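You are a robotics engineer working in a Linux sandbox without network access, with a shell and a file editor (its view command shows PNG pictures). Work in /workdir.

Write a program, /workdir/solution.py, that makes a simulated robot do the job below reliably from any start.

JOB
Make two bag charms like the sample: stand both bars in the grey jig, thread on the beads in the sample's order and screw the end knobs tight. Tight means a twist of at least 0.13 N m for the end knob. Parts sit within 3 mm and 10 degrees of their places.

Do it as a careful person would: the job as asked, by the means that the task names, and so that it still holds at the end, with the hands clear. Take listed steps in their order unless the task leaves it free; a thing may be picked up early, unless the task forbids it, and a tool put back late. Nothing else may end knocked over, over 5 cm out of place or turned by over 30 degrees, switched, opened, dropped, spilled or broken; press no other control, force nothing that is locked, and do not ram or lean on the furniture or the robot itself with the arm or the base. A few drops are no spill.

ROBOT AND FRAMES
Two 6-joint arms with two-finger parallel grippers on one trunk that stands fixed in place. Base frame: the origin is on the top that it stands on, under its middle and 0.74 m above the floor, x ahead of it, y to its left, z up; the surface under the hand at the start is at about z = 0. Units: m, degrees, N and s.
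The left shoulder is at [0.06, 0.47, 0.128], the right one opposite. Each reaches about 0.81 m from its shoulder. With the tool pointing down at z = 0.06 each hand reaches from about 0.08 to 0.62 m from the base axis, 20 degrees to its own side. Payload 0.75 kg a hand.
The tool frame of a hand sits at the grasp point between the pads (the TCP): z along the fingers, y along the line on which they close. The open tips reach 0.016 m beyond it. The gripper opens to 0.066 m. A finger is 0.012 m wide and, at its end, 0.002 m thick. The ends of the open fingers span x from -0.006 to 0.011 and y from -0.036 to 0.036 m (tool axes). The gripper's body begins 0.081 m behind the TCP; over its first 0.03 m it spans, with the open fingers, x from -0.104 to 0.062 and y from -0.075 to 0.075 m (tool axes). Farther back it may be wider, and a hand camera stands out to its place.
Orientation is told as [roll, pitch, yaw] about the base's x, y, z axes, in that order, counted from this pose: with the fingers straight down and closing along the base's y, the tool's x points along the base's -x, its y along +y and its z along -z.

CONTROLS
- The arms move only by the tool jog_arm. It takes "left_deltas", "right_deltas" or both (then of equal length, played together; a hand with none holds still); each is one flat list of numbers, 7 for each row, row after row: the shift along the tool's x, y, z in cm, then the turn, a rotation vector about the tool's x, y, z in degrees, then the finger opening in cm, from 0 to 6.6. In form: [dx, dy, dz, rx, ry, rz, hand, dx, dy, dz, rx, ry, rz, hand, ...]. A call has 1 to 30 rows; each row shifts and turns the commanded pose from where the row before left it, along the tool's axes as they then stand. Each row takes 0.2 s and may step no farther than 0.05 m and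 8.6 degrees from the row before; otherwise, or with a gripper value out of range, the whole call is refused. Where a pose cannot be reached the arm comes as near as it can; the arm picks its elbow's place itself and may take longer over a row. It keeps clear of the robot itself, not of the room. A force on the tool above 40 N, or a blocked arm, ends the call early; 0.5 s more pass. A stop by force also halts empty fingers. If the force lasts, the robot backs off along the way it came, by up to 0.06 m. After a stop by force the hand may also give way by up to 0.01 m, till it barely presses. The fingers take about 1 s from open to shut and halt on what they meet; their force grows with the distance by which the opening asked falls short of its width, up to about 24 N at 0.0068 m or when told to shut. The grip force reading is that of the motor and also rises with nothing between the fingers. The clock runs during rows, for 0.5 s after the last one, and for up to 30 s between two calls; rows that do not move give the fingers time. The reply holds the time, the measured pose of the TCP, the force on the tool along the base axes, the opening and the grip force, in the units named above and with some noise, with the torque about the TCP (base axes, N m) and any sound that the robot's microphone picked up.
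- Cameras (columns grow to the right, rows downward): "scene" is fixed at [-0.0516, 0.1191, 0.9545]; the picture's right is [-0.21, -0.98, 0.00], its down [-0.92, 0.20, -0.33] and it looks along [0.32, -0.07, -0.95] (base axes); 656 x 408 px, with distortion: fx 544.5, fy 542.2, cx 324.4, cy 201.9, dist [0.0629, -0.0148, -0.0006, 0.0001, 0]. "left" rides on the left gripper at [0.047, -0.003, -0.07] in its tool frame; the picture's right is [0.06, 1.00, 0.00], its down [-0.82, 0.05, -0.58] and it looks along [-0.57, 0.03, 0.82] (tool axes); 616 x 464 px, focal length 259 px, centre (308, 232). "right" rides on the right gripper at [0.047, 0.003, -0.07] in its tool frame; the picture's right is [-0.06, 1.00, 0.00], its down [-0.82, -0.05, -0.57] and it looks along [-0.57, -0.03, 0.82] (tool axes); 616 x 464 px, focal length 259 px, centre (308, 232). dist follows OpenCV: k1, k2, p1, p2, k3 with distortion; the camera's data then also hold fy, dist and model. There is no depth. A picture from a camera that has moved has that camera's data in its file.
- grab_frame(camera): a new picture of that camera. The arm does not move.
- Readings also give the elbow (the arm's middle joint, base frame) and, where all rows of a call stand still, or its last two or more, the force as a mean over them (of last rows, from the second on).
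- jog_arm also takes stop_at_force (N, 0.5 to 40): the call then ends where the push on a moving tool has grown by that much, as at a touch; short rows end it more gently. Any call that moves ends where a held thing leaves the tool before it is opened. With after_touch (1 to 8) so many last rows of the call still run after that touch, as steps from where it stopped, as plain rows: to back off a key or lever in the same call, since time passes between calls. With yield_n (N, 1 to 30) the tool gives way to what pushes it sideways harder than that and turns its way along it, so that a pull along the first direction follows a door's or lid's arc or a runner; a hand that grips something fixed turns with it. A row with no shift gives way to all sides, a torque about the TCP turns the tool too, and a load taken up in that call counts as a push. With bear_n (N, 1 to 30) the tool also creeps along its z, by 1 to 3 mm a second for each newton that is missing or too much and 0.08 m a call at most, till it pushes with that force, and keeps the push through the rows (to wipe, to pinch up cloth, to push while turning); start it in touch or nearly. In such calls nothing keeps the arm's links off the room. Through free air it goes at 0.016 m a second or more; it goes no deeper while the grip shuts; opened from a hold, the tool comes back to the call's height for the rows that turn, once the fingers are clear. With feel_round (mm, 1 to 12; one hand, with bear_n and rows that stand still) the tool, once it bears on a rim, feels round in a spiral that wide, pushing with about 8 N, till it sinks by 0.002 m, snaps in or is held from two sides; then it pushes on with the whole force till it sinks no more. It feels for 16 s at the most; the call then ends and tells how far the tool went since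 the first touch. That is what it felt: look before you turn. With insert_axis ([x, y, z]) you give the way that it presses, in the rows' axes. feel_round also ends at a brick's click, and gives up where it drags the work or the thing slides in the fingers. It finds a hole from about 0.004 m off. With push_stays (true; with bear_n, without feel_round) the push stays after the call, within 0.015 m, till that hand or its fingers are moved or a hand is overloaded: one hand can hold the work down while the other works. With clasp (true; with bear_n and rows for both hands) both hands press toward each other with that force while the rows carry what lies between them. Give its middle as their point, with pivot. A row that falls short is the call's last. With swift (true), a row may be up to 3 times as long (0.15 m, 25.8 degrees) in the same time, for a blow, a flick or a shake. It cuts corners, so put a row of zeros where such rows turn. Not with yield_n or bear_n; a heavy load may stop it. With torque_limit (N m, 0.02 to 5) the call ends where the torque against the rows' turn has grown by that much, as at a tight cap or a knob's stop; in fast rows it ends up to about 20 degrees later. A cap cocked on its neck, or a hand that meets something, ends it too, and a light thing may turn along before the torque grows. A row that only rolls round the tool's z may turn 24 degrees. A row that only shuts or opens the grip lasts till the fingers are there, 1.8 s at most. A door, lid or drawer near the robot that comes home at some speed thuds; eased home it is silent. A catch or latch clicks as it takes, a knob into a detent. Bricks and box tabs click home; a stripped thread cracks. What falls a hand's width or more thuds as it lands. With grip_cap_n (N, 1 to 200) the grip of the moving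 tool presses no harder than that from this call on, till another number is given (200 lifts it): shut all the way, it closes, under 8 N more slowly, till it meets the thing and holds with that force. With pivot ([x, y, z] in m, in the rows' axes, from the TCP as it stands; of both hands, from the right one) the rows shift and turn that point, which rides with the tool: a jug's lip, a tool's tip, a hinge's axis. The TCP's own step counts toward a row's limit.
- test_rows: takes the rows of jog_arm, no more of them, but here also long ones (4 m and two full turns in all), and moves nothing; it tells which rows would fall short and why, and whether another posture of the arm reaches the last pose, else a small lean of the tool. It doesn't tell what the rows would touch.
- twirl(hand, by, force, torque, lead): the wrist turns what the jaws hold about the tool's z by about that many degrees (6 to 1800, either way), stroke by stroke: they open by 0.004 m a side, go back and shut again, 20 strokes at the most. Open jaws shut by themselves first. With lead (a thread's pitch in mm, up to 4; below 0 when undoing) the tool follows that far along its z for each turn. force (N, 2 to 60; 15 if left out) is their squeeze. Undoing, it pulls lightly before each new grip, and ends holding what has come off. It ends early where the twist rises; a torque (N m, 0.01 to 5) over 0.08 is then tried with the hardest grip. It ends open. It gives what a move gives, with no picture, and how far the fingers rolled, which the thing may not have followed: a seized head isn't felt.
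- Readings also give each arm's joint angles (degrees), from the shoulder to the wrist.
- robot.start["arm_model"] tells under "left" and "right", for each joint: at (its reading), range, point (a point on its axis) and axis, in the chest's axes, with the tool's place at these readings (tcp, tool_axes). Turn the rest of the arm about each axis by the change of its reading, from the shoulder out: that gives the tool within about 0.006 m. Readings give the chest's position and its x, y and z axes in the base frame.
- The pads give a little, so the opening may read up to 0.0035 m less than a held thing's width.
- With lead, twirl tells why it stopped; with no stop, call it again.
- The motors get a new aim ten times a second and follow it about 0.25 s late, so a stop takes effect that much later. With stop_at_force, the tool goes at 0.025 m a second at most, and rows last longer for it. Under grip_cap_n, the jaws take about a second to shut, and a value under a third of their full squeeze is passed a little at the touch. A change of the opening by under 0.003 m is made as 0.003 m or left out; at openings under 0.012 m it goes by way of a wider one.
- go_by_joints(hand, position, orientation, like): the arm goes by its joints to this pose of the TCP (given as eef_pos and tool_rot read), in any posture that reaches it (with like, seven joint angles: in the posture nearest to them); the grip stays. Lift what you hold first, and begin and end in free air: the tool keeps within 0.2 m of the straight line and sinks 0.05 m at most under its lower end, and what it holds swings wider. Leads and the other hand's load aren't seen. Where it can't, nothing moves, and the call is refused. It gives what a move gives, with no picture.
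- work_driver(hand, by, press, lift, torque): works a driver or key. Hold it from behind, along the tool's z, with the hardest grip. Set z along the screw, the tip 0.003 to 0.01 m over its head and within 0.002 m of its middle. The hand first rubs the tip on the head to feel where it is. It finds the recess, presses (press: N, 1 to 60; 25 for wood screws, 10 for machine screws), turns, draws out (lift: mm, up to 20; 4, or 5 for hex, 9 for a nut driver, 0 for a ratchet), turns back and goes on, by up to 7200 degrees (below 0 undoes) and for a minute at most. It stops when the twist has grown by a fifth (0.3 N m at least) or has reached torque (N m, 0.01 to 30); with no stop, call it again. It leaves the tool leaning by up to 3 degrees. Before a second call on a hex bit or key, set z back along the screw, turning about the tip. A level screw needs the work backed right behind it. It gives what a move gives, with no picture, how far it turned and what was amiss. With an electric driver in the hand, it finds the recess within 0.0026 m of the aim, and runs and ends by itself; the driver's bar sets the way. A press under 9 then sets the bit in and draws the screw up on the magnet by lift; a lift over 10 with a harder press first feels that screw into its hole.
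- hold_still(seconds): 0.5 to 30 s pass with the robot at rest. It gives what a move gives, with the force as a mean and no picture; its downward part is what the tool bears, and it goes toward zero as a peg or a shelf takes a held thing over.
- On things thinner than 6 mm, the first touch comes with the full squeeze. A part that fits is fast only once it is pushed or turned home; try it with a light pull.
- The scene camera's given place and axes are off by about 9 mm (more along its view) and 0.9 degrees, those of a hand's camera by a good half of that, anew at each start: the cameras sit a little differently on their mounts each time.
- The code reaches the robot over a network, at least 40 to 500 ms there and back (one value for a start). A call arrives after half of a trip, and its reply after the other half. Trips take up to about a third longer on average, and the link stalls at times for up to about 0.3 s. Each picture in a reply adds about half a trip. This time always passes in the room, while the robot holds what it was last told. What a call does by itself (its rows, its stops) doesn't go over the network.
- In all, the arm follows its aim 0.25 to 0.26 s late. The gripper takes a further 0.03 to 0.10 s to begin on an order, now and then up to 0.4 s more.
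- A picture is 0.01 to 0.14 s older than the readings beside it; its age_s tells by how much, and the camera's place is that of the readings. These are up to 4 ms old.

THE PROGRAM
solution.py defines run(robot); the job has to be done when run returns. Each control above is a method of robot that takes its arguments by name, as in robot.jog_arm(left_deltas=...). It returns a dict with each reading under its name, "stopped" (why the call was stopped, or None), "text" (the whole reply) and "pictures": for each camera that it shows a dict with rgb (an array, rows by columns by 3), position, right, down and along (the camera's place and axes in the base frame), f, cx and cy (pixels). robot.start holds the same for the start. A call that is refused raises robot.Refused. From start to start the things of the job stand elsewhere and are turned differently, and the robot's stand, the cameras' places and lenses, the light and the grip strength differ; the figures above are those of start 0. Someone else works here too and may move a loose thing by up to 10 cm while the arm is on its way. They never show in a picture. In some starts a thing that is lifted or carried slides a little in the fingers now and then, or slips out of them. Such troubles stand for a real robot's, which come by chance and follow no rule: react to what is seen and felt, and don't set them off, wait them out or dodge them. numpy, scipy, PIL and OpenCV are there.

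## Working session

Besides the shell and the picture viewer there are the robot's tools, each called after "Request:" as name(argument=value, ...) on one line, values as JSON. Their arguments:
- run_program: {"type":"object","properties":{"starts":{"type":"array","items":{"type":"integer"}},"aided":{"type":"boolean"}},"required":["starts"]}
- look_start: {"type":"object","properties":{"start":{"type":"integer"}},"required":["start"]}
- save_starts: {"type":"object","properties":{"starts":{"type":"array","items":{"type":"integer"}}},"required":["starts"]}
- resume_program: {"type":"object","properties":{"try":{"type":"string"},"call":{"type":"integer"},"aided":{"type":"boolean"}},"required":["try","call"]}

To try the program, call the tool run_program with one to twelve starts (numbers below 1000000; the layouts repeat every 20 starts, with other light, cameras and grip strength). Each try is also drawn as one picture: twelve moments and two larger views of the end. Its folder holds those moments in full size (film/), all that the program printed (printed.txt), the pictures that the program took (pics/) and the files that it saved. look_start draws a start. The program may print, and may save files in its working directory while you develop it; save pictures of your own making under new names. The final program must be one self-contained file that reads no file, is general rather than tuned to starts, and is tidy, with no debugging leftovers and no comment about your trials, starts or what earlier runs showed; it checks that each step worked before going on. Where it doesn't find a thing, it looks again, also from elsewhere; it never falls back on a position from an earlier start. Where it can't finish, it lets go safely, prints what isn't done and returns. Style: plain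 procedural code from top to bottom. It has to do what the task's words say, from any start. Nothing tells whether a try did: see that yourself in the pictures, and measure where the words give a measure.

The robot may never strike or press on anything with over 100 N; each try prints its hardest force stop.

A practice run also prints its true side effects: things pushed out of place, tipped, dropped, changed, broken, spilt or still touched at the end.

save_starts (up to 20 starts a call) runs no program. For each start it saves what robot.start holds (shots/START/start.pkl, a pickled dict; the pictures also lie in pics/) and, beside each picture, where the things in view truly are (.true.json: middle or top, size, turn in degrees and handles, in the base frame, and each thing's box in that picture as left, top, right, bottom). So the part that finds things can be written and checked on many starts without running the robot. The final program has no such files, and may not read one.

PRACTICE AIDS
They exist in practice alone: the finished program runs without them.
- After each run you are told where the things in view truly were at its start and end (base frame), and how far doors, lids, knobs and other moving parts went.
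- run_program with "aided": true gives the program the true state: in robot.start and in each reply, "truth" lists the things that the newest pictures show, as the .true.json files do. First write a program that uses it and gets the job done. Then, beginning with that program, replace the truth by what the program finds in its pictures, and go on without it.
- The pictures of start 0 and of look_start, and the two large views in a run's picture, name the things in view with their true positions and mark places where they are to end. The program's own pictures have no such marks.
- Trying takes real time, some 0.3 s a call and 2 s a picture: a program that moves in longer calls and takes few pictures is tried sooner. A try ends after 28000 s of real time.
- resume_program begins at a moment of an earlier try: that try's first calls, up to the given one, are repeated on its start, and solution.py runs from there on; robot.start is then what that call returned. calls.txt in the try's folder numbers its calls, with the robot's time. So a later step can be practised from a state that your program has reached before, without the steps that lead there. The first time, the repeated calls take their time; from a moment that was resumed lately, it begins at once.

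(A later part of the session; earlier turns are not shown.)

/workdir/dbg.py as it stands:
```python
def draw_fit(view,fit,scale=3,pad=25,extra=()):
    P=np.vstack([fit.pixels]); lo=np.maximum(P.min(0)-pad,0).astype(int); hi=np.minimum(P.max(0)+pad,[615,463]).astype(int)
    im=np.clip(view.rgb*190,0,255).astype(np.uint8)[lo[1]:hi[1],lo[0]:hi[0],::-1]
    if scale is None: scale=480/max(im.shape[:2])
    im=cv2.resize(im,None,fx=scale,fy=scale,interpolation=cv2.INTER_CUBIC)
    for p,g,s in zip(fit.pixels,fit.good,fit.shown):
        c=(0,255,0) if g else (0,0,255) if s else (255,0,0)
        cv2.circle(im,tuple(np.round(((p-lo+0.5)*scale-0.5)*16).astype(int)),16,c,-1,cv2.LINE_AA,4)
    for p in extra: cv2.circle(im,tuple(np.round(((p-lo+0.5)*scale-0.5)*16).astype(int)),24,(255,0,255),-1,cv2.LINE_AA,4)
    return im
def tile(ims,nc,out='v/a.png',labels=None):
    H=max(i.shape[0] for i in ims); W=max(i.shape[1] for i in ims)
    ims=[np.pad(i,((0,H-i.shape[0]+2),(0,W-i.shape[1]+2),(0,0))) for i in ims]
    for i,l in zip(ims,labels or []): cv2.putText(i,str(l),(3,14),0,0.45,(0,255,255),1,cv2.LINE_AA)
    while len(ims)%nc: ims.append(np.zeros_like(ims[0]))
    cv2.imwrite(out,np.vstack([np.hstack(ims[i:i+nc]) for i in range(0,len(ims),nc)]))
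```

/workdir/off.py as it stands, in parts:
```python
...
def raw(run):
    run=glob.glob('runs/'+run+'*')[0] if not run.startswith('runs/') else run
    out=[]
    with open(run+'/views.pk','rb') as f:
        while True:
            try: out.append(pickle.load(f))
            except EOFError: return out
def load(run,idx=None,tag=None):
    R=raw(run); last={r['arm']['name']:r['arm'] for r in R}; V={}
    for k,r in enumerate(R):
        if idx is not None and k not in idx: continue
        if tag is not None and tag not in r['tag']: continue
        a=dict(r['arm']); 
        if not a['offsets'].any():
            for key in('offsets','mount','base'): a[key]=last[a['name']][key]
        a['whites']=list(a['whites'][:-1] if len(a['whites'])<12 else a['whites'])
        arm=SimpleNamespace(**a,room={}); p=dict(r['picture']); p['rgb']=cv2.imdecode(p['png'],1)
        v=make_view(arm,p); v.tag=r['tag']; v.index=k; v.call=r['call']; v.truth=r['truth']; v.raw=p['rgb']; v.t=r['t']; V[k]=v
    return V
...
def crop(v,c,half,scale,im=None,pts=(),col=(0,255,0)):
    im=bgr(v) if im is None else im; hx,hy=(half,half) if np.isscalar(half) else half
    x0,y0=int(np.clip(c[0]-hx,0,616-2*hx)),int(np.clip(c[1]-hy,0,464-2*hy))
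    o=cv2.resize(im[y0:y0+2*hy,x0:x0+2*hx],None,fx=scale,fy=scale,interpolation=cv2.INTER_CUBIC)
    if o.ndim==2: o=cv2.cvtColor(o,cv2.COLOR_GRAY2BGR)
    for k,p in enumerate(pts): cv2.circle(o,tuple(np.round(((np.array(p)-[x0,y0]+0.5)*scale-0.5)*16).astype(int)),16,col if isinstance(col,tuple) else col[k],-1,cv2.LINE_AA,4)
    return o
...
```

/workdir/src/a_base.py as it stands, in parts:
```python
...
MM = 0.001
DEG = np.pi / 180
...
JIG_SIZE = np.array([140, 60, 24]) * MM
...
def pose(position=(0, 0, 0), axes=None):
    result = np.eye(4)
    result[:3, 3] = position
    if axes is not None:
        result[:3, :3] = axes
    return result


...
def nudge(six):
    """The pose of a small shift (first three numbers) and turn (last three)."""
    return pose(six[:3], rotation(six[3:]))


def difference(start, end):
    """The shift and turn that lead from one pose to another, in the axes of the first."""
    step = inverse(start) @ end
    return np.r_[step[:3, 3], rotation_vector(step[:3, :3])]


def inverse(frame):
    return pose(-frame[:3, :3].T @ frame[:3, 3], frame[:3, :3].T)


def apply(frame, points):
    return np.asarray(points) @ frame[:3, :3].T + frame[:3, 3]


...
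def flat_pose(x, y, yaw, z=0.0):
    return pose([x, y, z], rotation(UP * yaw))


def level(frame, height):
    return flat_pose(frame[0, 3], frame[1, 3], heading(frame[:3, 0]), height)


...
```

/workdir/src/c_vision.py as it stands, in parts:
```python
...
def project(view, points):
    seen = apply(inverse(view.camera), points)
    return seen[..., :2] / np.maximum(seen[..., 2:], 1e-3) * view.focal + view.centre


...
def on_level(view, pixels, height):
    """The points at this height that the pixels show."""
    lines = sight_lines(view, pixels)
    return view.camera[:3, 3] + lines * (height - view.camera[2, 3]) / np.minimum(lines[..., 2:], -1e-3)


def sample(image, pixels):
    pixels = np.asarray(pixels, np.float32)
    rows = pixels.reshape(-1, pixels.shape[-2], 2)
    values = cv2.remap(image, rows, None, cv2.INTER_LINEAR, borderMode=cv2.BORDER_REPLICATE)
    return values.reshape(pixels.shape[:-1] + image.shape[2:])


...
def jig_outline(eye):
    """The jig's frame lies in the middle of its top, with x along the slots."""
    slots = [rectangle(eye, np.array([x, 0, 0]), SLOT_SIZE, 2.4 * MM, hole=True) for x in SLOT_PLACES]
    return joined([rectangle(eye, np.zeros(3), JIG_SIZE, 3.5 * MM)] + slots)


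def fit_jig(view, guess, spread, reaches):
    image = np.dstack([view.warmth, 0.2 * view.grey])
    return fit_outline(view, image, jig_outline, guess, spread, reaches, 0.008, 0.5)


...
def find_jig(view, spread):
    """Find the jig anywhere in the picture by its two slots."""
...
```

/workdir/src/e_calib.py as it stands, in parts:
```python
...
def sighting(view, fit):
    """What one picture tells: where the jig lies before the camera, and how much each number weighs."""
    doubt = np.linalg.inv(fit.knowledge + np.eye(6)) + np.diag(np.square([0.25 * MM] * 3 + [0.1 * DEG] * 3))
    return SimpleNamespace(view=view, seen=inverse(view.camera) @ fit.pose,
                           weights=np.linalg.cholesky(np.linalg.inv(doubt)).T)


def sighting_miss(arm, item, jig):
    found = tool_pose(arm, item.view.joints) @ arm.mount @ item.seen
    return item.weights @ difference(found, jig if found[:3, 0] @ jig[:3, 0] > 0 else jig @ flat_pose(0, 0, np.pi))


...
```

```bash
cd /workdir && cat > t26.py <<'E'
from off import *
V=load('013_start0',list(range(37,133)))
for k,v in V.items():
    T=[t for t in v.truth if ('bead' in t['name'] or 'knob' in t['name']) and t['name'] not in('beading jig','bead tray')]
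    if not T: continue
    tip=apply(v.tool,[0,0,0.011]); off=np.array([-0.005,0.004,0] if k<117 else [-0.002,0.004,0])
    t=min(T,key=lambda t:np.linalg.norm(np.array(t['centre'])+off-tip))
    loc=apply(inverse(v.tool),np.array(t['centre'])+off)
    if np.linalg.norm(loc)<0.02: print(k,v.tag[-14:],t['name'][:8],'w%.0f'%(v.grip*1000),'true in tool',loc*1000,'tilt',t['tilt'],np.degrees(v.joints).round())
E
python t26.py
```

```text
39 d_bead/pick_up teal bea w29 true in tool [ 0.95  0.37 11.12] tilt 0 [ 36.  19. 106.  10.  52. -74.]
40 d_bead/pick_up teal bea w14 true in tool [ 0.66  0.58 10.77] tilt 0 [ 36.  16. 103.   9.  58. -72.]
41 bring_over_tip teal bea w14 true in tool [ 2.06 -1.   11.68] tilt 2 [71. 29. 66. -2. 76. -3.]
42 ms/thread_bead teal bea w14 true in tool [ 2.05 -1.34 11.62] tilt 1 [71. 37. 55. -1. 79. -3.]
43 ms/thread_bead teal bea w14 true in tool [ 1.61 -1.1  11.82] tilt 1 [71. 38. 57. -1. 76. -4.]
47 d_bead/pick_up white be w31 true in tool [ 7.24 -4.38 12.62] tilt 0 [48. 25. 96. -1. 49. -3.]
48 d_bead/pick_up white be w16 true in tool [ 7.32 -0.59 12.69] tilt 0 [48. 22. 93. -1. 55. -3.]
49 bring_over_tip white be w16 true in tool [ 8.3  -1.76 12.99] tilt 1 [71. 28. 67. -2. 76. -4.]
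50 ms/thread_bead white be w16 true in tool [ 8.09 -1.45 13.53] tilt 0 [71. 37. 55. -1. 79. -3.]
51 ms/thread_bead white be w16 true in tool [ 8.36 -1.1  11.98] tilt 26 [71. 37. 59. -1. 75. -3.]
55 d_bead/pick_up pink bea w34 true in tool [ 5.59 -3.23  9.78] tilt 0 [ 53.  20. 104.  -1.  46.  -3.]
56 d_bead/pick_up pink bea w18 true in tool [5.08 0.22 9.42] tilt 1 [ 52.  17. 102.  -1.  52.  -3.]
57 bring_over_tip pink bea w18 true in tool [ 5.8  -1.35  9.61] tilt 1 [71. 29. 66. -1. 76. -3.]
58 ms/thread_bead pink bea w18 true in tool [ 6.15 -1.46 10.04] tilt 1 [71. 38. 54. -1. 79. -3.]
59 ms/thread_bead pink bea w18 true in tool [ 6.28 -1.98 10.79] tilt 1 [71. 38. 57. -1. 76. -4.]
63 d_bead/pick_up yellow b w32 true in tool [ 6.42  1.88 12.35] tilt 0 [ 57.  16. 111.  -1.  43.  -4.]
64 d_bead/pick_up yellow b w16 true in tool [ 6.51 -0.3  12.86] tilt 1 [ 58.  13. 109.  -1.  50.  -4.]
65 bring_over_tip yellow b w16 true in tool [ 6.89 -1.29 12.68] tilt 1 [71. 28. 67. -1. 76. -3.]
66 ms/thread_bead yellow b w16 true in tool [ 7.12 -1.26 12.86] tilt 0 [71. 37. 55. -1. 79. -3.]
67 ms/thread_bead yellow b w15 true in tool [ 7.76 -1.5  12.04] tilt 70 [71. 38. 59. -1. 75. -3.]
71 d_bead/pick_up blue bea w29 true in tool [ 4.95  4.69 10.49] tilt 0 [ 46.  20. 104.  -5.  47.  16.]
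72 d_bead/pick_up blue bea w16 true in tool [ 4.72 -0.68 11.05] tilt 1 [ 46.  17. 101.  -5.  53.  15.]
73 bring_over_tip blue bea w16 true in tool [ 5.32 -1.02 11.82] tilt 1 [71. 28. 67. -2. 76. -3.]
74 ms/thread_bead blue bea w16 true in tool [ 6.12 -1.78 12.03] tilt 0 [71. 37. 55. -1. 78. -3.]
75 ms/thread_bead blue bea w16 true in tool [ 5.95 -1.55  9.65] tilt 74 [71. 38. 59. -1. 75. -3.]
79 d_bead/pick_up teal bea w29 true in tool [10.21  2.74 10.79] tilt 0 [ 39.  12. 117.  -2.  52. -18.]
80 d_bead/pick_up teal bea w13 true in tool [9.95 0.52 9.25] tilt 0 [ 39.   8. 115.  -2.  58. -18.]
81 bring_over_tip teal bea w13 true in tool [12.17 -1.31 10.59] tilt 1 [77. 30. 65. -2. 87. -3.]
82 ms/thread_bead teal bea w13 true in tool [12.28 -1.14 10.68] tilt 0 [77. 35. 58. -1. 87. -4.]
83 ms/thread_bead teal bea w13 true in tool [12.39 -1.45 10.23] tilt 0 [77. 35. 62. -1. 83. -3.]
87 d_bead/pick_up white be w31 true in tool [ 9.37  6.95 12.07] tilt 0 [ 49.  21. 103.  -2.  56.  -3.]
88 d_bead/pick_up white be w16 true in tool [ 8.26 -0.08 11.44] tilt 1 [ 49.  17. 101.  -1.  63.  -3.]
89 bring_over_tip white be w16 true in tool [10.38 -1.09 12.55] tilt 0 [77. 30. 64. -2. 86. -3.]
90 ms/thread_bead white be w16 true in tool [ 9.81 -1.13 13.  ] tilt 1 [77. 36. 57. -1. 88. -3.]
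91 ms/thread_bead white be w16 true in tool [10.66 -0.69 12.12] tilt 26 [77. 36. 60. -1. 84. -3.]
95 d_bead/pick_up pink bea w34 true in tool [9.06 5.43 9.15] tilt 0 [ 50.  11. 118.  -1.  51.  -3.]
96 d_bead/pick_up pink bea w18 true in tool [9.3  0.16 8.46] tilt 1 [ 50.   7. 116.  -1.  58.  -4.]
97 bring_over_tip pink bea w18 true in tool [11.11 -0.97  9.58] tilt 2 [77. 30. 64. -2. 86. -3.]
98 ms/thread_bead pink bea w18 true in tool [10.06 -0.78  9.94] tilt 1 [77. 35. 57. -1. 88. -3.]
99 ms/thread_bead pink bea w18 true in tool [11.06 -1.46  9.81] tilt 1 [77. 36. 60. -1. 84. -3.]
103 d_bead/pick_up yellow b w32 true in tool [10.17  3.98 12.36] tilt 0 [ 44.   6. 125.  -2.  49.  -3.]
104 d_bead/pick_up yellow b w16 true in tool [ 8.56  0.87 11.23] tilt 0 [ 44.   2. 122.  -2.  57.  -3.]
105 bring_over_tip yellow b w16 true in tool [ 9.97 -0.84 12.9 ] tilt 0 [77. 30. 64. -2. 86. -3.]
106 ms/thread_bead yellow b w16 true in tool [10.4  -0.76 12.53] tilt 0 [77. 36. 57. -1. 88. -3.]
107 ms/thread_bead yellow b w16 true in tool [10.01 -1.11 12.24] tilt 0 [77. 36. 60. -1. 84. -3.]
111 d_bead/pick_up blue bea w30 true in tool [ 7.78  6.49 10.07] tilt 0 [ 54.  16. 110.  -1.  54.  -3.]
112 d_bead/pick_up blue bea w16 true in tool [ 7.44  0.09 10.73] tilt 0 [ 54.  13. 108.  -1.  60.  -3.]
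113 bring_over_tip blue bea w16 true in tool [ 8.93 -0.61 11.02] tilt 0 [77. 30. 65. -2. 86. -3.]
114 ms/thread_bead blue bea w16 true in tool [ 8.92 -1.23 11.38] tilt 1 [77. 36. 56. -1. 88. -3.]
115 ms/thread_bead blue bea w16 true in tool [ 9.21 -0.75  9.69] tilt 71 [77. 36. 61. -1. 83. -3.]
119 w_knob/pick_up end knob w30 true in tool [ 2.  -1.1 11.2] tilt 0 [ 44.  16. 112.  -1.  52. -59.]
120 w_knob/pick_up end knob w14 true in tool [ 2.76 -1.6  10.8 ] tilt 0 [ 44.  12. 111.  -2.  58. -59.]
121 bring_over_tip end knob w14 true in tool [ 2.   -1.56  9.92] tilt 0 [66. 16. 86. -2. 79.  1.]
122 rms/screw_knob end knob w14 true in tool [ 1.76 -1.53  9.95] tilt 0 [66. 21. 81. -2. 78.  1.]
123 rms/screw_knob end knob w14 true in tool [2.12 0.57 9.15] tilt 1 [ 66.  22.  82.  -2.  77. 154.]
127 w_knob/pick_up end knob w30 true in tool [ 4.06 -0.08 11.08] tilt 0 [ 34.  21. 103.  -2.  56. 120.]
128 w_knob/pick_up end knob w14 true in tool [ 3.74 -0.61 11.24] tilt 2 [ 34.  18. 101.  -1.  62. 120.]
129 bring_over_tip end knob w14 true in tool [ 1.67 -1.68 10.04] tilt 2 [75. 15. 87. -2. 79.  1.]
130 rms/screw_knob end knob w14 true in tool [ 2.06 -1.96  9.77] tilt 1 [75. 21. 80. -2. 79.  1.]
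```

```bash
cd /workdir && cat > t27.py <<'E'
from off import *
import copy
def fit2(arm, S, jig, free):
    spread = np.r_[np.radians([3, 1, 1, 5, 2, 2]), [5 * MM] * 3, [0.6 * DEG] * 3, [5 * MM] * 3, [0.4 * DEG] * 3, .05,.05,.4, free]
    def misses(n):
        e=n*spread
        arm.offsets, arm.mount, arm.base = e[:6], arm.told_mount @ nudge(e[6:12]), nudge(e[12:18])
        j=jig @ flat_pose(*e[18:21]); out=[]
        for it in S:
            s=SimpleNamespace(view=it.view,weights=it.weights,seen=pose(it.seen[:3,3]*(1+e[21]),it.seen[:3,:3]))
            m=sighting_miss(arm,s,j); out.append(m/(1+m@m/25)**0.3)
        return np.concatenate(out+[n])
    r=least_squares(misses,np.zeros(22),method='lm'); misses(r.x)
    C=np.linalg.inv(r.jac.T@r.jac)
    return r.x*spread,r.cost*2,np.sqrt(C[21,21])*free
rough = np.array([0.03, 0.03, 0.02, 4 * DEG, 4 * DEG, 0.1])
for run in ['013_start0','009_start0','009_start5','009_start12','009_start18','011_start3']:
    V=load(run,tag='calibrate')
    for name in('right','left'):
        vs=[v for v in V.values() if v.arm.name==name and 'search' not in v.tag]
        if not vs: continue
        arm=vs[0].arm
        F=[(v,find_jig(v,rough*0.3)) for v in vs]; F=[(v,f) for v,f in F if f is not None]
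        if len(F)<6: print(run,name,len(F)); continue
        S=[sighting(v,f) for v,f in F]; j=level(F[0][1].pose,0.024)
        # edge residuals in mm by part
        parts=[]
        for v,f in F:
            p,w=jig_outline(apply(inverse(f.pose),v.camera[:3,3])); q=apply(inverse(f.pose),on_level(v,f.edges,f.pose[2,3]))
            g=f.good
            A=g&(np.abs(p[:,0])>0.0699);B=g&(np.abs(p[:,1])>0.0299);Cc=g&(np.abs(p[:,1])<0.01)&(np.abs(p[:,0])<0.05)&(np.abs(np.abs(p[:,0])-0.035)>0.0074)
            parts.append([np.mean((np.abs(q[A,0])-0.07)),np.mean(np.abs(q[B,1])-0.03),np.mean(np.abs(q[Cc,0])-np.abs(p[Cc,0]))])
        e0,c0,_=fit2(arm,S,j,1e-6); e1,c1,s=fit2(arm,S,j,0.03)
        print(run,name,len(F),'cost %.0f -> %.0f scale %.4f +- %.4f'%(c0,c1,e1[21],s),'camz %.1f -> %.1f'%(e0[8]/MM,e1[8]/MM),'basez %.1f -> %.1f'%(e0[14]/MM,e1[14]/MM),np.nanmean(parts,0)/MM)
E
python t27.py 2>&1 | grep -v Warn
```

```text
013_start0 right 10 cost 40 -> 33 scale -0.0046 +- 0.0017 camz 3.3 -> 4.1 basez 0.6 -> 0.2 [ 0.04 -0.11  0.17]
013_start0 left 10 cost 22 -> 21 scale -0.0018 +- 0.0022 camz -3.1 -> -2.8 basez 1.1 -> 1.0 [-0.05 -0.03  0.08]
009_start0 right 10 cost 37 -> 33 scale -0.0038 +- 0.0017 camz 3.0 -> 3.6 basez 0.6 -> 0.3 [ 0.01 -0.13  0.17]
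009_start0 left 10 cost 23 -> 23 scale -0.0020 +- 0.0022 camz -3.0 -> -2.7 basez 1.0 -> 0.9 [-0.04  0.    0.09]
009_start5 right 10 cost 29 -> 29 scale -0.0007 +- 0.0020 camz 0.8 -> 1.0 basez -0.6 -> -0.6 [-0.09  0.    0.05]
009_start5 left 10 cost 31 -> 29 scale 0.0042 +- 0.0026 camz -5.7 -> -6.0 basez 0.4 -> 0.4 [-0.11 -0.02  0.02]
009_start12 right 10 cost 30 -> 28 scale -0.0026 +- 0.0019 camz -2.0 -> -1.4 basez 0.5 -> 0.5 [-0.07  0.01  0.01]
009_start12 left 10 cost 33 -> 32 scale -0.0016 +- 0.0025 camz 0.2 -> 0.4 basez -0.4 -> -0.2 [-0.13 -0.01  0.07]
009_start18 right 10 cost 39 -> 37 scale -0.0044 +- 0.0029 camz -10.0 -> -9.3 basez 2.8 -> 2.5 [-0.01 -0.02  0.06]
009_start18 left 10 cost 33 -> 33 scale -0.0008 +- 0.0026 camz -5.4 -> -5.3 basez -0.7 -> -0.7 [-0.03  0.    0.04]
011_start3 right 10 cost 21 -> 20 scale -0.0017 +- 0.0024 camz -5.5 -> -5.2 basez 0.5 -> 0.2 [ 0.01 -0.05  0.05]
```

```bash
cd /workdir && cat > t28.py <<'E'
from off import *
V=load(sys.argv[1])
rough = np.array([0.03, 0.03, 0.02, 4 * DEG, 4 * DEG, 0.1])
j=level(find_jig(V[5],rough*0.3).pose,0.024)
for k,v in V.items():
    f=fit_jig(v,j,np.array([5*MM]*3+[1*DEG]*3),(8,5,3,2,2))
    if f.good.sum()>55 and f.score>0.6:
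        sd=np.sqrt(np.diag(np.linalg.inv(f.knowledge+np.eye(6))))*([1000]*3+[57.3]*3)
        print(k,v.arm.name[0],v.tag[-12:],'camz %.0f'%(v.camera[2,3]*1000),'%.2f n%d'%(f.score,f.good.sum()),(difference(j,f.pose)*([1000]*3+[57.3]*3)).round(1),'sd',sd[[2,3,4]].round(1))
E
python t28.py 013_start0 | awk 'NR<26 || NR%3==0 || NR>72'
```

```text
0 r k_from_above camz 295 0.90 n132 [ 0.5 -0.7 -2.1  0.1 -0.2 -0. ] sd [0.6 1.9 0.9]
1 r ey/calibrate camz 298 0.93 n119 [-0.5  0.1 -1.5 -0.1  0.3 -0.2] sd [1.7 2.3 1.1]
2 r ey/calibrate camz 318 0.99 n144 [ 0.  -0.5  0.4  0.1  0.1 -0.1] sd [0.9 0.4 0.7]
3 r ey/calibrate camz 334 0.91 n133 [-0.1 -0.4  1.   0.2 -0.2  0. ] sd [1.3 1.1 0.9]
4 r ey/calibrate camz 330 0.98 n143 [ 0.  -0.1  0.   0.3 -0.1 -0.1] sd [0.8 0.4 0.7]
5 r ey/calibrate camz 284 0.99 n144 [ 0.  -0.   0.2  0.1 -0.  -0. ] sd [0.6 0.3 0.6]
6 r ey/calibrate camz 334 0.89 n130 [ 0.2 -0.5 -1.7 -0.2 -0.4 -0.1] sd [0.8 2.  1.1]
7 r ey/calibrate camz 282 0.99 n144 [ 0.2 -0.   0.5  0.1 -0.4  0.2] sd [0.7 0.4 0.6]
8 r ey/calibrate camz 282 0.97 n141 [-0.1 -0.5  0.4  0.  -0.2 -0.1] sd [0.9 0.8 0.5]
9 r ey/calibrate camz 328 0.82 n119 [ 0.2  0.1 -1.8 -0.1 -0.3 -0.1] sd [0.8 2.3 1.2]
10 r ey/calibrate camz 322 0.91 n133 [-0.5 -0.2 -1.  -0.1  0.4  0. ] sd [1.1 1.3 0.5]
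11 r k_from_above camz 279 0.95 n138 [ 0.5 -0.5  0.9  0.3  0.1 -0.1] sd [0.6 0.4 0.7]
14 r k_from_above camz 280 1.00 n85 [ 0.5 -1.   0.1  0.1 -0.   0. ] sd [4.6 1.  0.8]
16 l k_from_above camz 263 0.99 n145 [ 0.  -0.5  1.  -0.4 -0.1 -0. ] sd [0.5 0.7 0.6]
17 l ms/calibrate camz 292 0.99 n144 [ 0.1 -0.2 -0.1 -0.   0.  -0.2] sd [1.  0.4 0.6]
18 l ms/calibrate camz 289 0.99 n144 [ 0.  -0.4 -0.   0.1 -0.  -0.2] sd [0.7 0.7 0.6]
19 l ms/calibrate camz 268 0.97 n142 [-0.2 -0.2  0.   0.   0.  -0.1] sd [1.1 0.4 0.5]
20 l ms/calibrate camz 286 0.99 n144 [ 0.  -0.3 -0.4  0.1 -0.1 -0.1] sd [0.9 0.6 0.5]
21 l ms/calibrate camz 312 0.96 n140 [-0.6 -0.1 -0.5  0.1 -0.1 -0.1] sd [1.1 0.9 0.7]
22 l ms/calibrate camz 336 0.97 n142 [ 0.3 -0.9  0.8 -0.2  0.  -0.1] sd [1.  0.5 0.7]
23 l ms/calibrate camz 294 0.93 n136 [-0.2 -0.2 -0.4 -0.   0.3 -0. ] sd [0.6 1.1 0.8]
24 l ms/calibrate camz 322 0.99 n145 [-0.  -0.1 -0.  -0.   0.  -0.1] sd [1.5 0.7 0.5]
25 l ms/calibrate camz 299 0.87 n127 [ 0.1 -0.3  0.4  0.2 -0.2 -0.2] sd [1.1 0.8 0.5]
26 l ms/calibrate camz 303 1.00 n146 [ 0.1 -0.2  0.3  0.2 -0.1 -0.1] sd [0.7 1.2 0.5]
27 r ms/stand_bar camz 198 1.00 n65 [ 0.3 -0.7  0.4  0.1  0.2 -0.3] sd [2.  0.7 0.8]
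31 r ms/stand_bar camz 206 1.00 n71 [ 0.8 -0.7  0.5 -0.   0.2 -0.2] sd [2.7 0.8 0.8]
36 l k_from_above camz 298 0.87 n75 [-0.  -0.1 -0.5  0.1  0.1 -0.1] sd [7.1 1.6 0.8]
43 l /thread_bead camz 166 0.71 n81 [ 0.1 -0.2  0.5 -0.1  0.2  0. ] sd [0.4 0.5 0.4]
50 l /thread_bead camz 186 0.73 n82 [ 0.4 -0.5  0.9 -0.5  0.3  0.1] sd [0.4 0.5 0.5]
57 l ing_over_tip camz 201 0.77 n109 [-0.  -0.5  0.6 -0.4 -0.1 -0.1] sd [0.3 0.4 0.4]
60 l /thread_bead camz 204 0.73 n78 [-0.1 -0.1  0.6 -0.2  0.  -0.1] sd [0.6 0.6 0.5]
67 l /thread_bead camz 157 0.64 n73 [-0.1 -0.2  0.9 -0.4 -0.3 -0.2] sd [0.2 0.4 0.3]
74 l /thread_bead camz 185 0.75 n85 [ 0.1 -0.3  0.5 -0.4 -0.1 -0.2] sd [0.3 0.5 0.4]
81 l ing_over_tip camz 208 0.69 n63 [-0.7 -0.3 -0.1 -0.  -0.   0.1] sd [1.  1.8 1.2]
84 l /thread_bead camz 213 0.75 n93 [ 0.3 -0.3  0.5 -0.1  0.1  0.1] sd [0.6 1.1 0.7]
91 l /thread_bead camz 173 0.63 n66 [ 0.1 -0.5  0.5 -0.1  0.1  0.1] sd [0.5 1.5 0.8]
100 l /thread_bead camz 213 0.74 n93 [ 0.3 -0.5  0.6 -0.2  0.1  0.1] sd [0.6 1.  0.7]
107 l /thread_bead camz 174 0.62 n66 [-0.4 -0.3  0.   0.  -0.1  0.1] sd [0.5 1.7 0.9]
114 l /thread_bead camz 193 0.65 n77 [ 0.4 -0.7  0.8 -0.  -0.2 -0.1] sd [0.5 1.3 0.7]
122 r s/screw_knob camz 187 0.66 n96 [-0.  -0.5  1.6  0.7 -0.2 -0. ] sd [0.2 0.4 0.4]
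129 r ing_over_tip camz 206 0.60 n73 [-0.2 -0.6  0.8  0.2 -0.1 -0.1] sd [0.6 0.5 0.8]
130 r s/screw_knob camz 193 0.65 n95 [-0.7 -0.5  0.9  0.2  0.1 -0.2] sd [0.3 0.4 0.4]
132 r s/screw_knob camz 215 0.67 n84 [-0.9 -0.4  0.2 -0.   0.1 -0.2] sd [1.  2.5 0.4]
```

View /workdir/v/a.png

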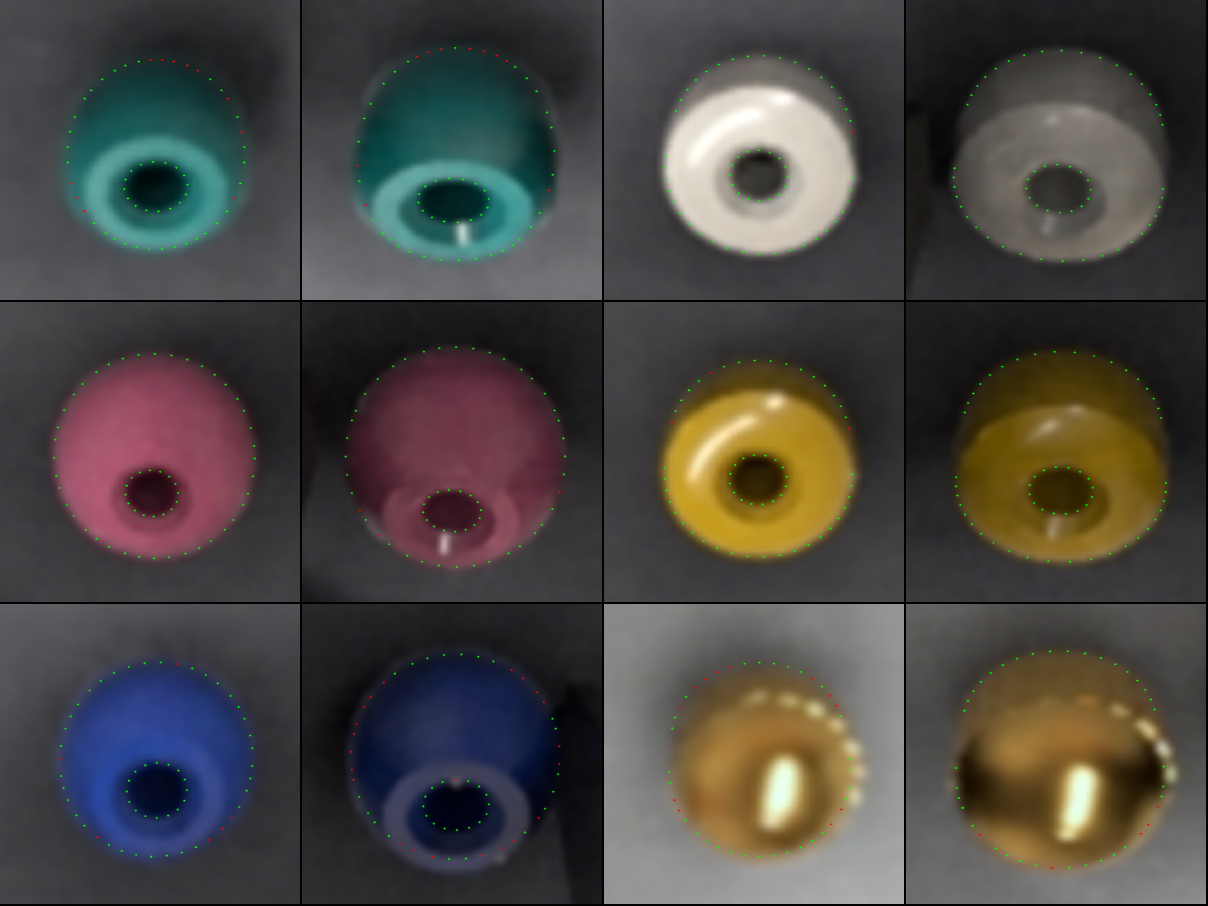

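```bash
cd /workdir && cat > t29.py <<'E'
from off import *
V=load('013_start0',[27,28,29,30,31,32,33,34])
tile([crop(V[k],(308,230),(75,170),1.9,np.clip(V[k].rgb**0.7*230,0,255).astype(np.uint8)[:,:,::-1].copy()) for k in (27,28,30,31,32,34)],6,labels=(27,28,30,31,32,34))
print([t for t in raw('013_start0')[45]['truth'] if 'tray' in t['name']])
E
python t29.py
```

```text
[{'name': 'bead tray', 'centre': [0.326, 0.19, 0.006], 'size': [0.2, 0.165, 0.011], 'yaw': -90.0, 'tilt': 0, 'foot_top_z': [0.0, 0.011]}]
```

View /workdir/v/a.png

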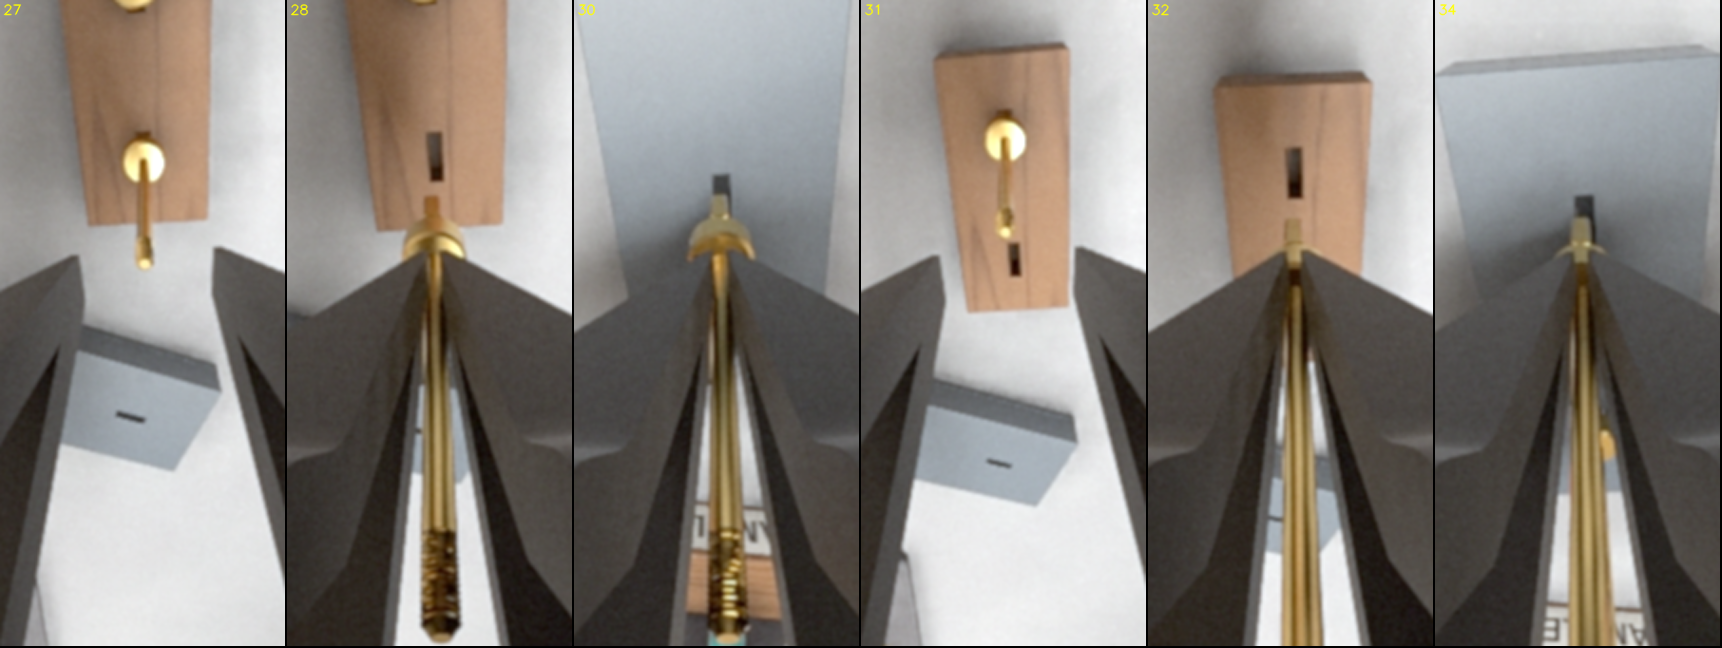

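```bash
cd /workdir && cat > t30.py <<'E'
from off import *
rough = np.array([0.03, 0.03, 0.02, 4 * DEG, 4 * DEG, 0.1])
ims=[]
for run in ['013_start0','009_start5','009_start12','009_start18','011_start3']:
    V=load(run,tag='calibrate')
    for name in('right','left'):
        vs=[v for v in V.values() if v.arm.name==name]
        if not vs: continue
        out=[]
        for v in vs[:6]:
            f=find_jig(v,rough*0.3)
            if f is None: continue
            t=v.warmth/(v.grey+0.05)
            i=project(v,apply(f.pose,[[x*MM,y*MM,0] for x in range(-60,61,10) for y in(-20,-12,12,20)]))
            o=project(v,apply(f.pose,[[x*MM,y*MM,-0.024] for x in range(-90,91,10) for y in(-60,60)]))
            out.append('%.2f/%.2f g%.2f'%(np.median(sample(t,i)),np.median(sample(t,o)),np.median(sample(v.grey,i))))
        print(run,name,out)
        v=vs[3]; ims.append(cv2.resize(cv2.cvtColor(np.clip(128+600*v.warmth/(v.grey+0.05),0,255).astype(np.uint8),cv2.COLOR_GRAY2BGR),None,fx=.5,fy=.5))
tile(ims[:8],4)
E
python t30.py
```

```text
013_start0 right ['-0.06/-0.00 g0.90', '-0.10/0.00 g0.70', '-0.11/-0.00 g0.69', '-0.07/-0.00 g0.79', '-0.13/-0.01 g0.72', '-0.11/-0.01 g0.81']
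013_start0 left ['-0.09/-0.00 g0.69', '-0.08/-0.00 g0.83', '-0.06/-0.00 g0.85', '-0.13/-0.01 g0.76', '-0.12/-0.01 g0.79', '-0.10/-0.00 g0.67']
009_start5 right ['-0.06/-0.00 g0.92', '-0.09/-0.00 g0.80', '-0.05/0.00 g0.74', '-0.10/-0.00 g0.69', '-0.07/-0.00 g0.62', '-0.07/-0.00 g0.92']
009_start5 left ['-0.08/0.00 g0.73', '-0.09/-0.00 g0.80', '-0.07/-0.00 g0.84', '-0.07/-0.00 g0.83', '-0.11/-0.00 g0.71', '-0.06/-0.00 g0.54']
009_start12 right ['-0.08/0.01 g0.46', '-0.11/-0.00 g0.85', '-0.08/-0.00 g0.87']
009_start12 left ['-0.11/0.00 g0.71', '-0.12/-0.00 g0.76', '-0.09/0.00 g0.74', '-0.13/-0.01 g0.75', '-0.12/-0.01 g0.80', '-0.08/-0.00 g1.00']
009_start18 right ['-0.12/0.00 g0.59', '-0.11/-0.01 g0.84', '-0.13/-0.00 g0.71', '-0.10/-0.01 g0.82', '-0.14/-0.00 g0.69', '-0.13/0.00 g0.62']
009_start18 left ['-0.12/-0.01 g0.62', '-0.09/-0.01 g0.87', '-0.08/-0.01 g0.89', '-0.15/-0.01 g0.70', '-0.14/-0.01 g0.76', '-0.13/-0.01 g0.75']
011_start3 right ['-0.08/0.00 g0.82', '-0.09/-0.00 g0.79', '-0.08/0.00 g0.64', '-0.12/-0.00 g0.67', '-0.07/-0.00 g0.83', '-0.12/-0.01 g0.71']
```

```bash
cd /workdir && sed -i "s/def load(run,idx=None,tag=None):/def load(run,idx=None,tag=None,uncal=False):/; s/if not a\['offsets'\].any():/if not a['offsets'].any() and not uncal:/" off.py && cat > t31.py <<'E'
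from off import *
rough = np.array([0.03, 0.03, 0.02, 4 * DEG, 4 * DEG, 0.1])
def block_guesses(view, mask, size):
    mask = cv2.morphologyEx(mask.astype(np.uint8), cv2.MORPH_OPEN, np.ones((5, 5), np.uint8))
    guesses = []
    for contour in cv2.findContours(mask, cv2.RETR_EXTERNAL, cv2.CHAIN_APPROX_NONE)[0]:
        points = on_level(view, contour[:, 0], 0.7 * size[2])[:, :2]
        middle, sides, angle = cv2.minAreaRect((points / MM).astype(np.float32))
        ratios = np.sort(sides) * MM / np.sort(size[:2])
        if 0.65 < ratios[0] < 1.8 and 0.7 < ratios[1] < 1.5:
            guesses.append(flat_pose(*np.array(middle) * MM, np.radians(angle + 90 * ((sides[0] < sides[1]) != (size[0] < size[1]))), size[2]))
    return guesses
def find2(view,spread):
    best=None
    tint=cv2.GaussianBlur(view.warmth/(view.grey+0.05),(0,0),1.5)
    for th in (0.035,0.06):
        for g in block_guesses(view,(tint<-th)&(view.grey>0.25),JIG_SIZE):
            for roll in (0, -1.5 * spread[3], 1.5 * spread[3]):
                fit = fit_jig(view, g @ nudge([0, 0, 0, roll, 0, 0]), spread, (14, 8, 5, 3, 2, 2))
                if best is None or fit.good.sum() > best.good.sum(): best = fit
    return best if best is not None and best.score > 0.7 and best.good.sum() > 80 else None
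for run in ['013_start0','009_start5','009_start12','009_start18','011_start3']:
    V=load(run,tag='calibrate',uncal=True)
    t=time.time();A=[find_jig(v,rough) for v in V.values()];t1=time.time();B=[find2(v,rough) for v in V.values()]
    print(run,'%.1f %.1f'%(t1-t,time.time()-t1),' '.join('%s/%s'%(a.good.sum() if a else '-',b.good.sum() if b else '-') for a,b in zip(A,B)))
E
python t31.py
```

```text
013_start0 1.7 1.9 134/135 121/123 144/146 135/135 143/143 145/144 135/132 145/145 143/143 131/132 132/132 145/144 144/143 144/144 142/142 144/144 141/141 143/142 141/141 145/145 128/128 146/146
009_start5 1.5 1.3 97/97 145/145 141/144 146/145 135/135 141/141 144/144 145/144 146/146 143/143 140/140 145/143 146/146 142/143 146/146 138/137 137/137 143/144 146/146 145/145 133/135 145/145
009_start12 1.4 1.7 -/- -/- -/- 139/140 145/145 144/145 145/146 129/129 144/144 131/130 143/143 144/144 143/142 144/144 142/142 145/145 146/146 146/146 146/146 118/118 127/128 126/127 142/142 139/139 142/144
009_start18 1.5 1.7 146/146 143/143 145/145 145/145 142/143 145/145 146/146 146/146 144/144 146/146 146/146 135/136 145/145 114/114 139/139 145/145 143/143 144/144 143/143 144/145 146/146 146/146
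011_start3 0.6 0.9 135/136 146/146 144/145 144/144 145/145 146/146 145/145 135/137 146/146 145/144 145/145
```

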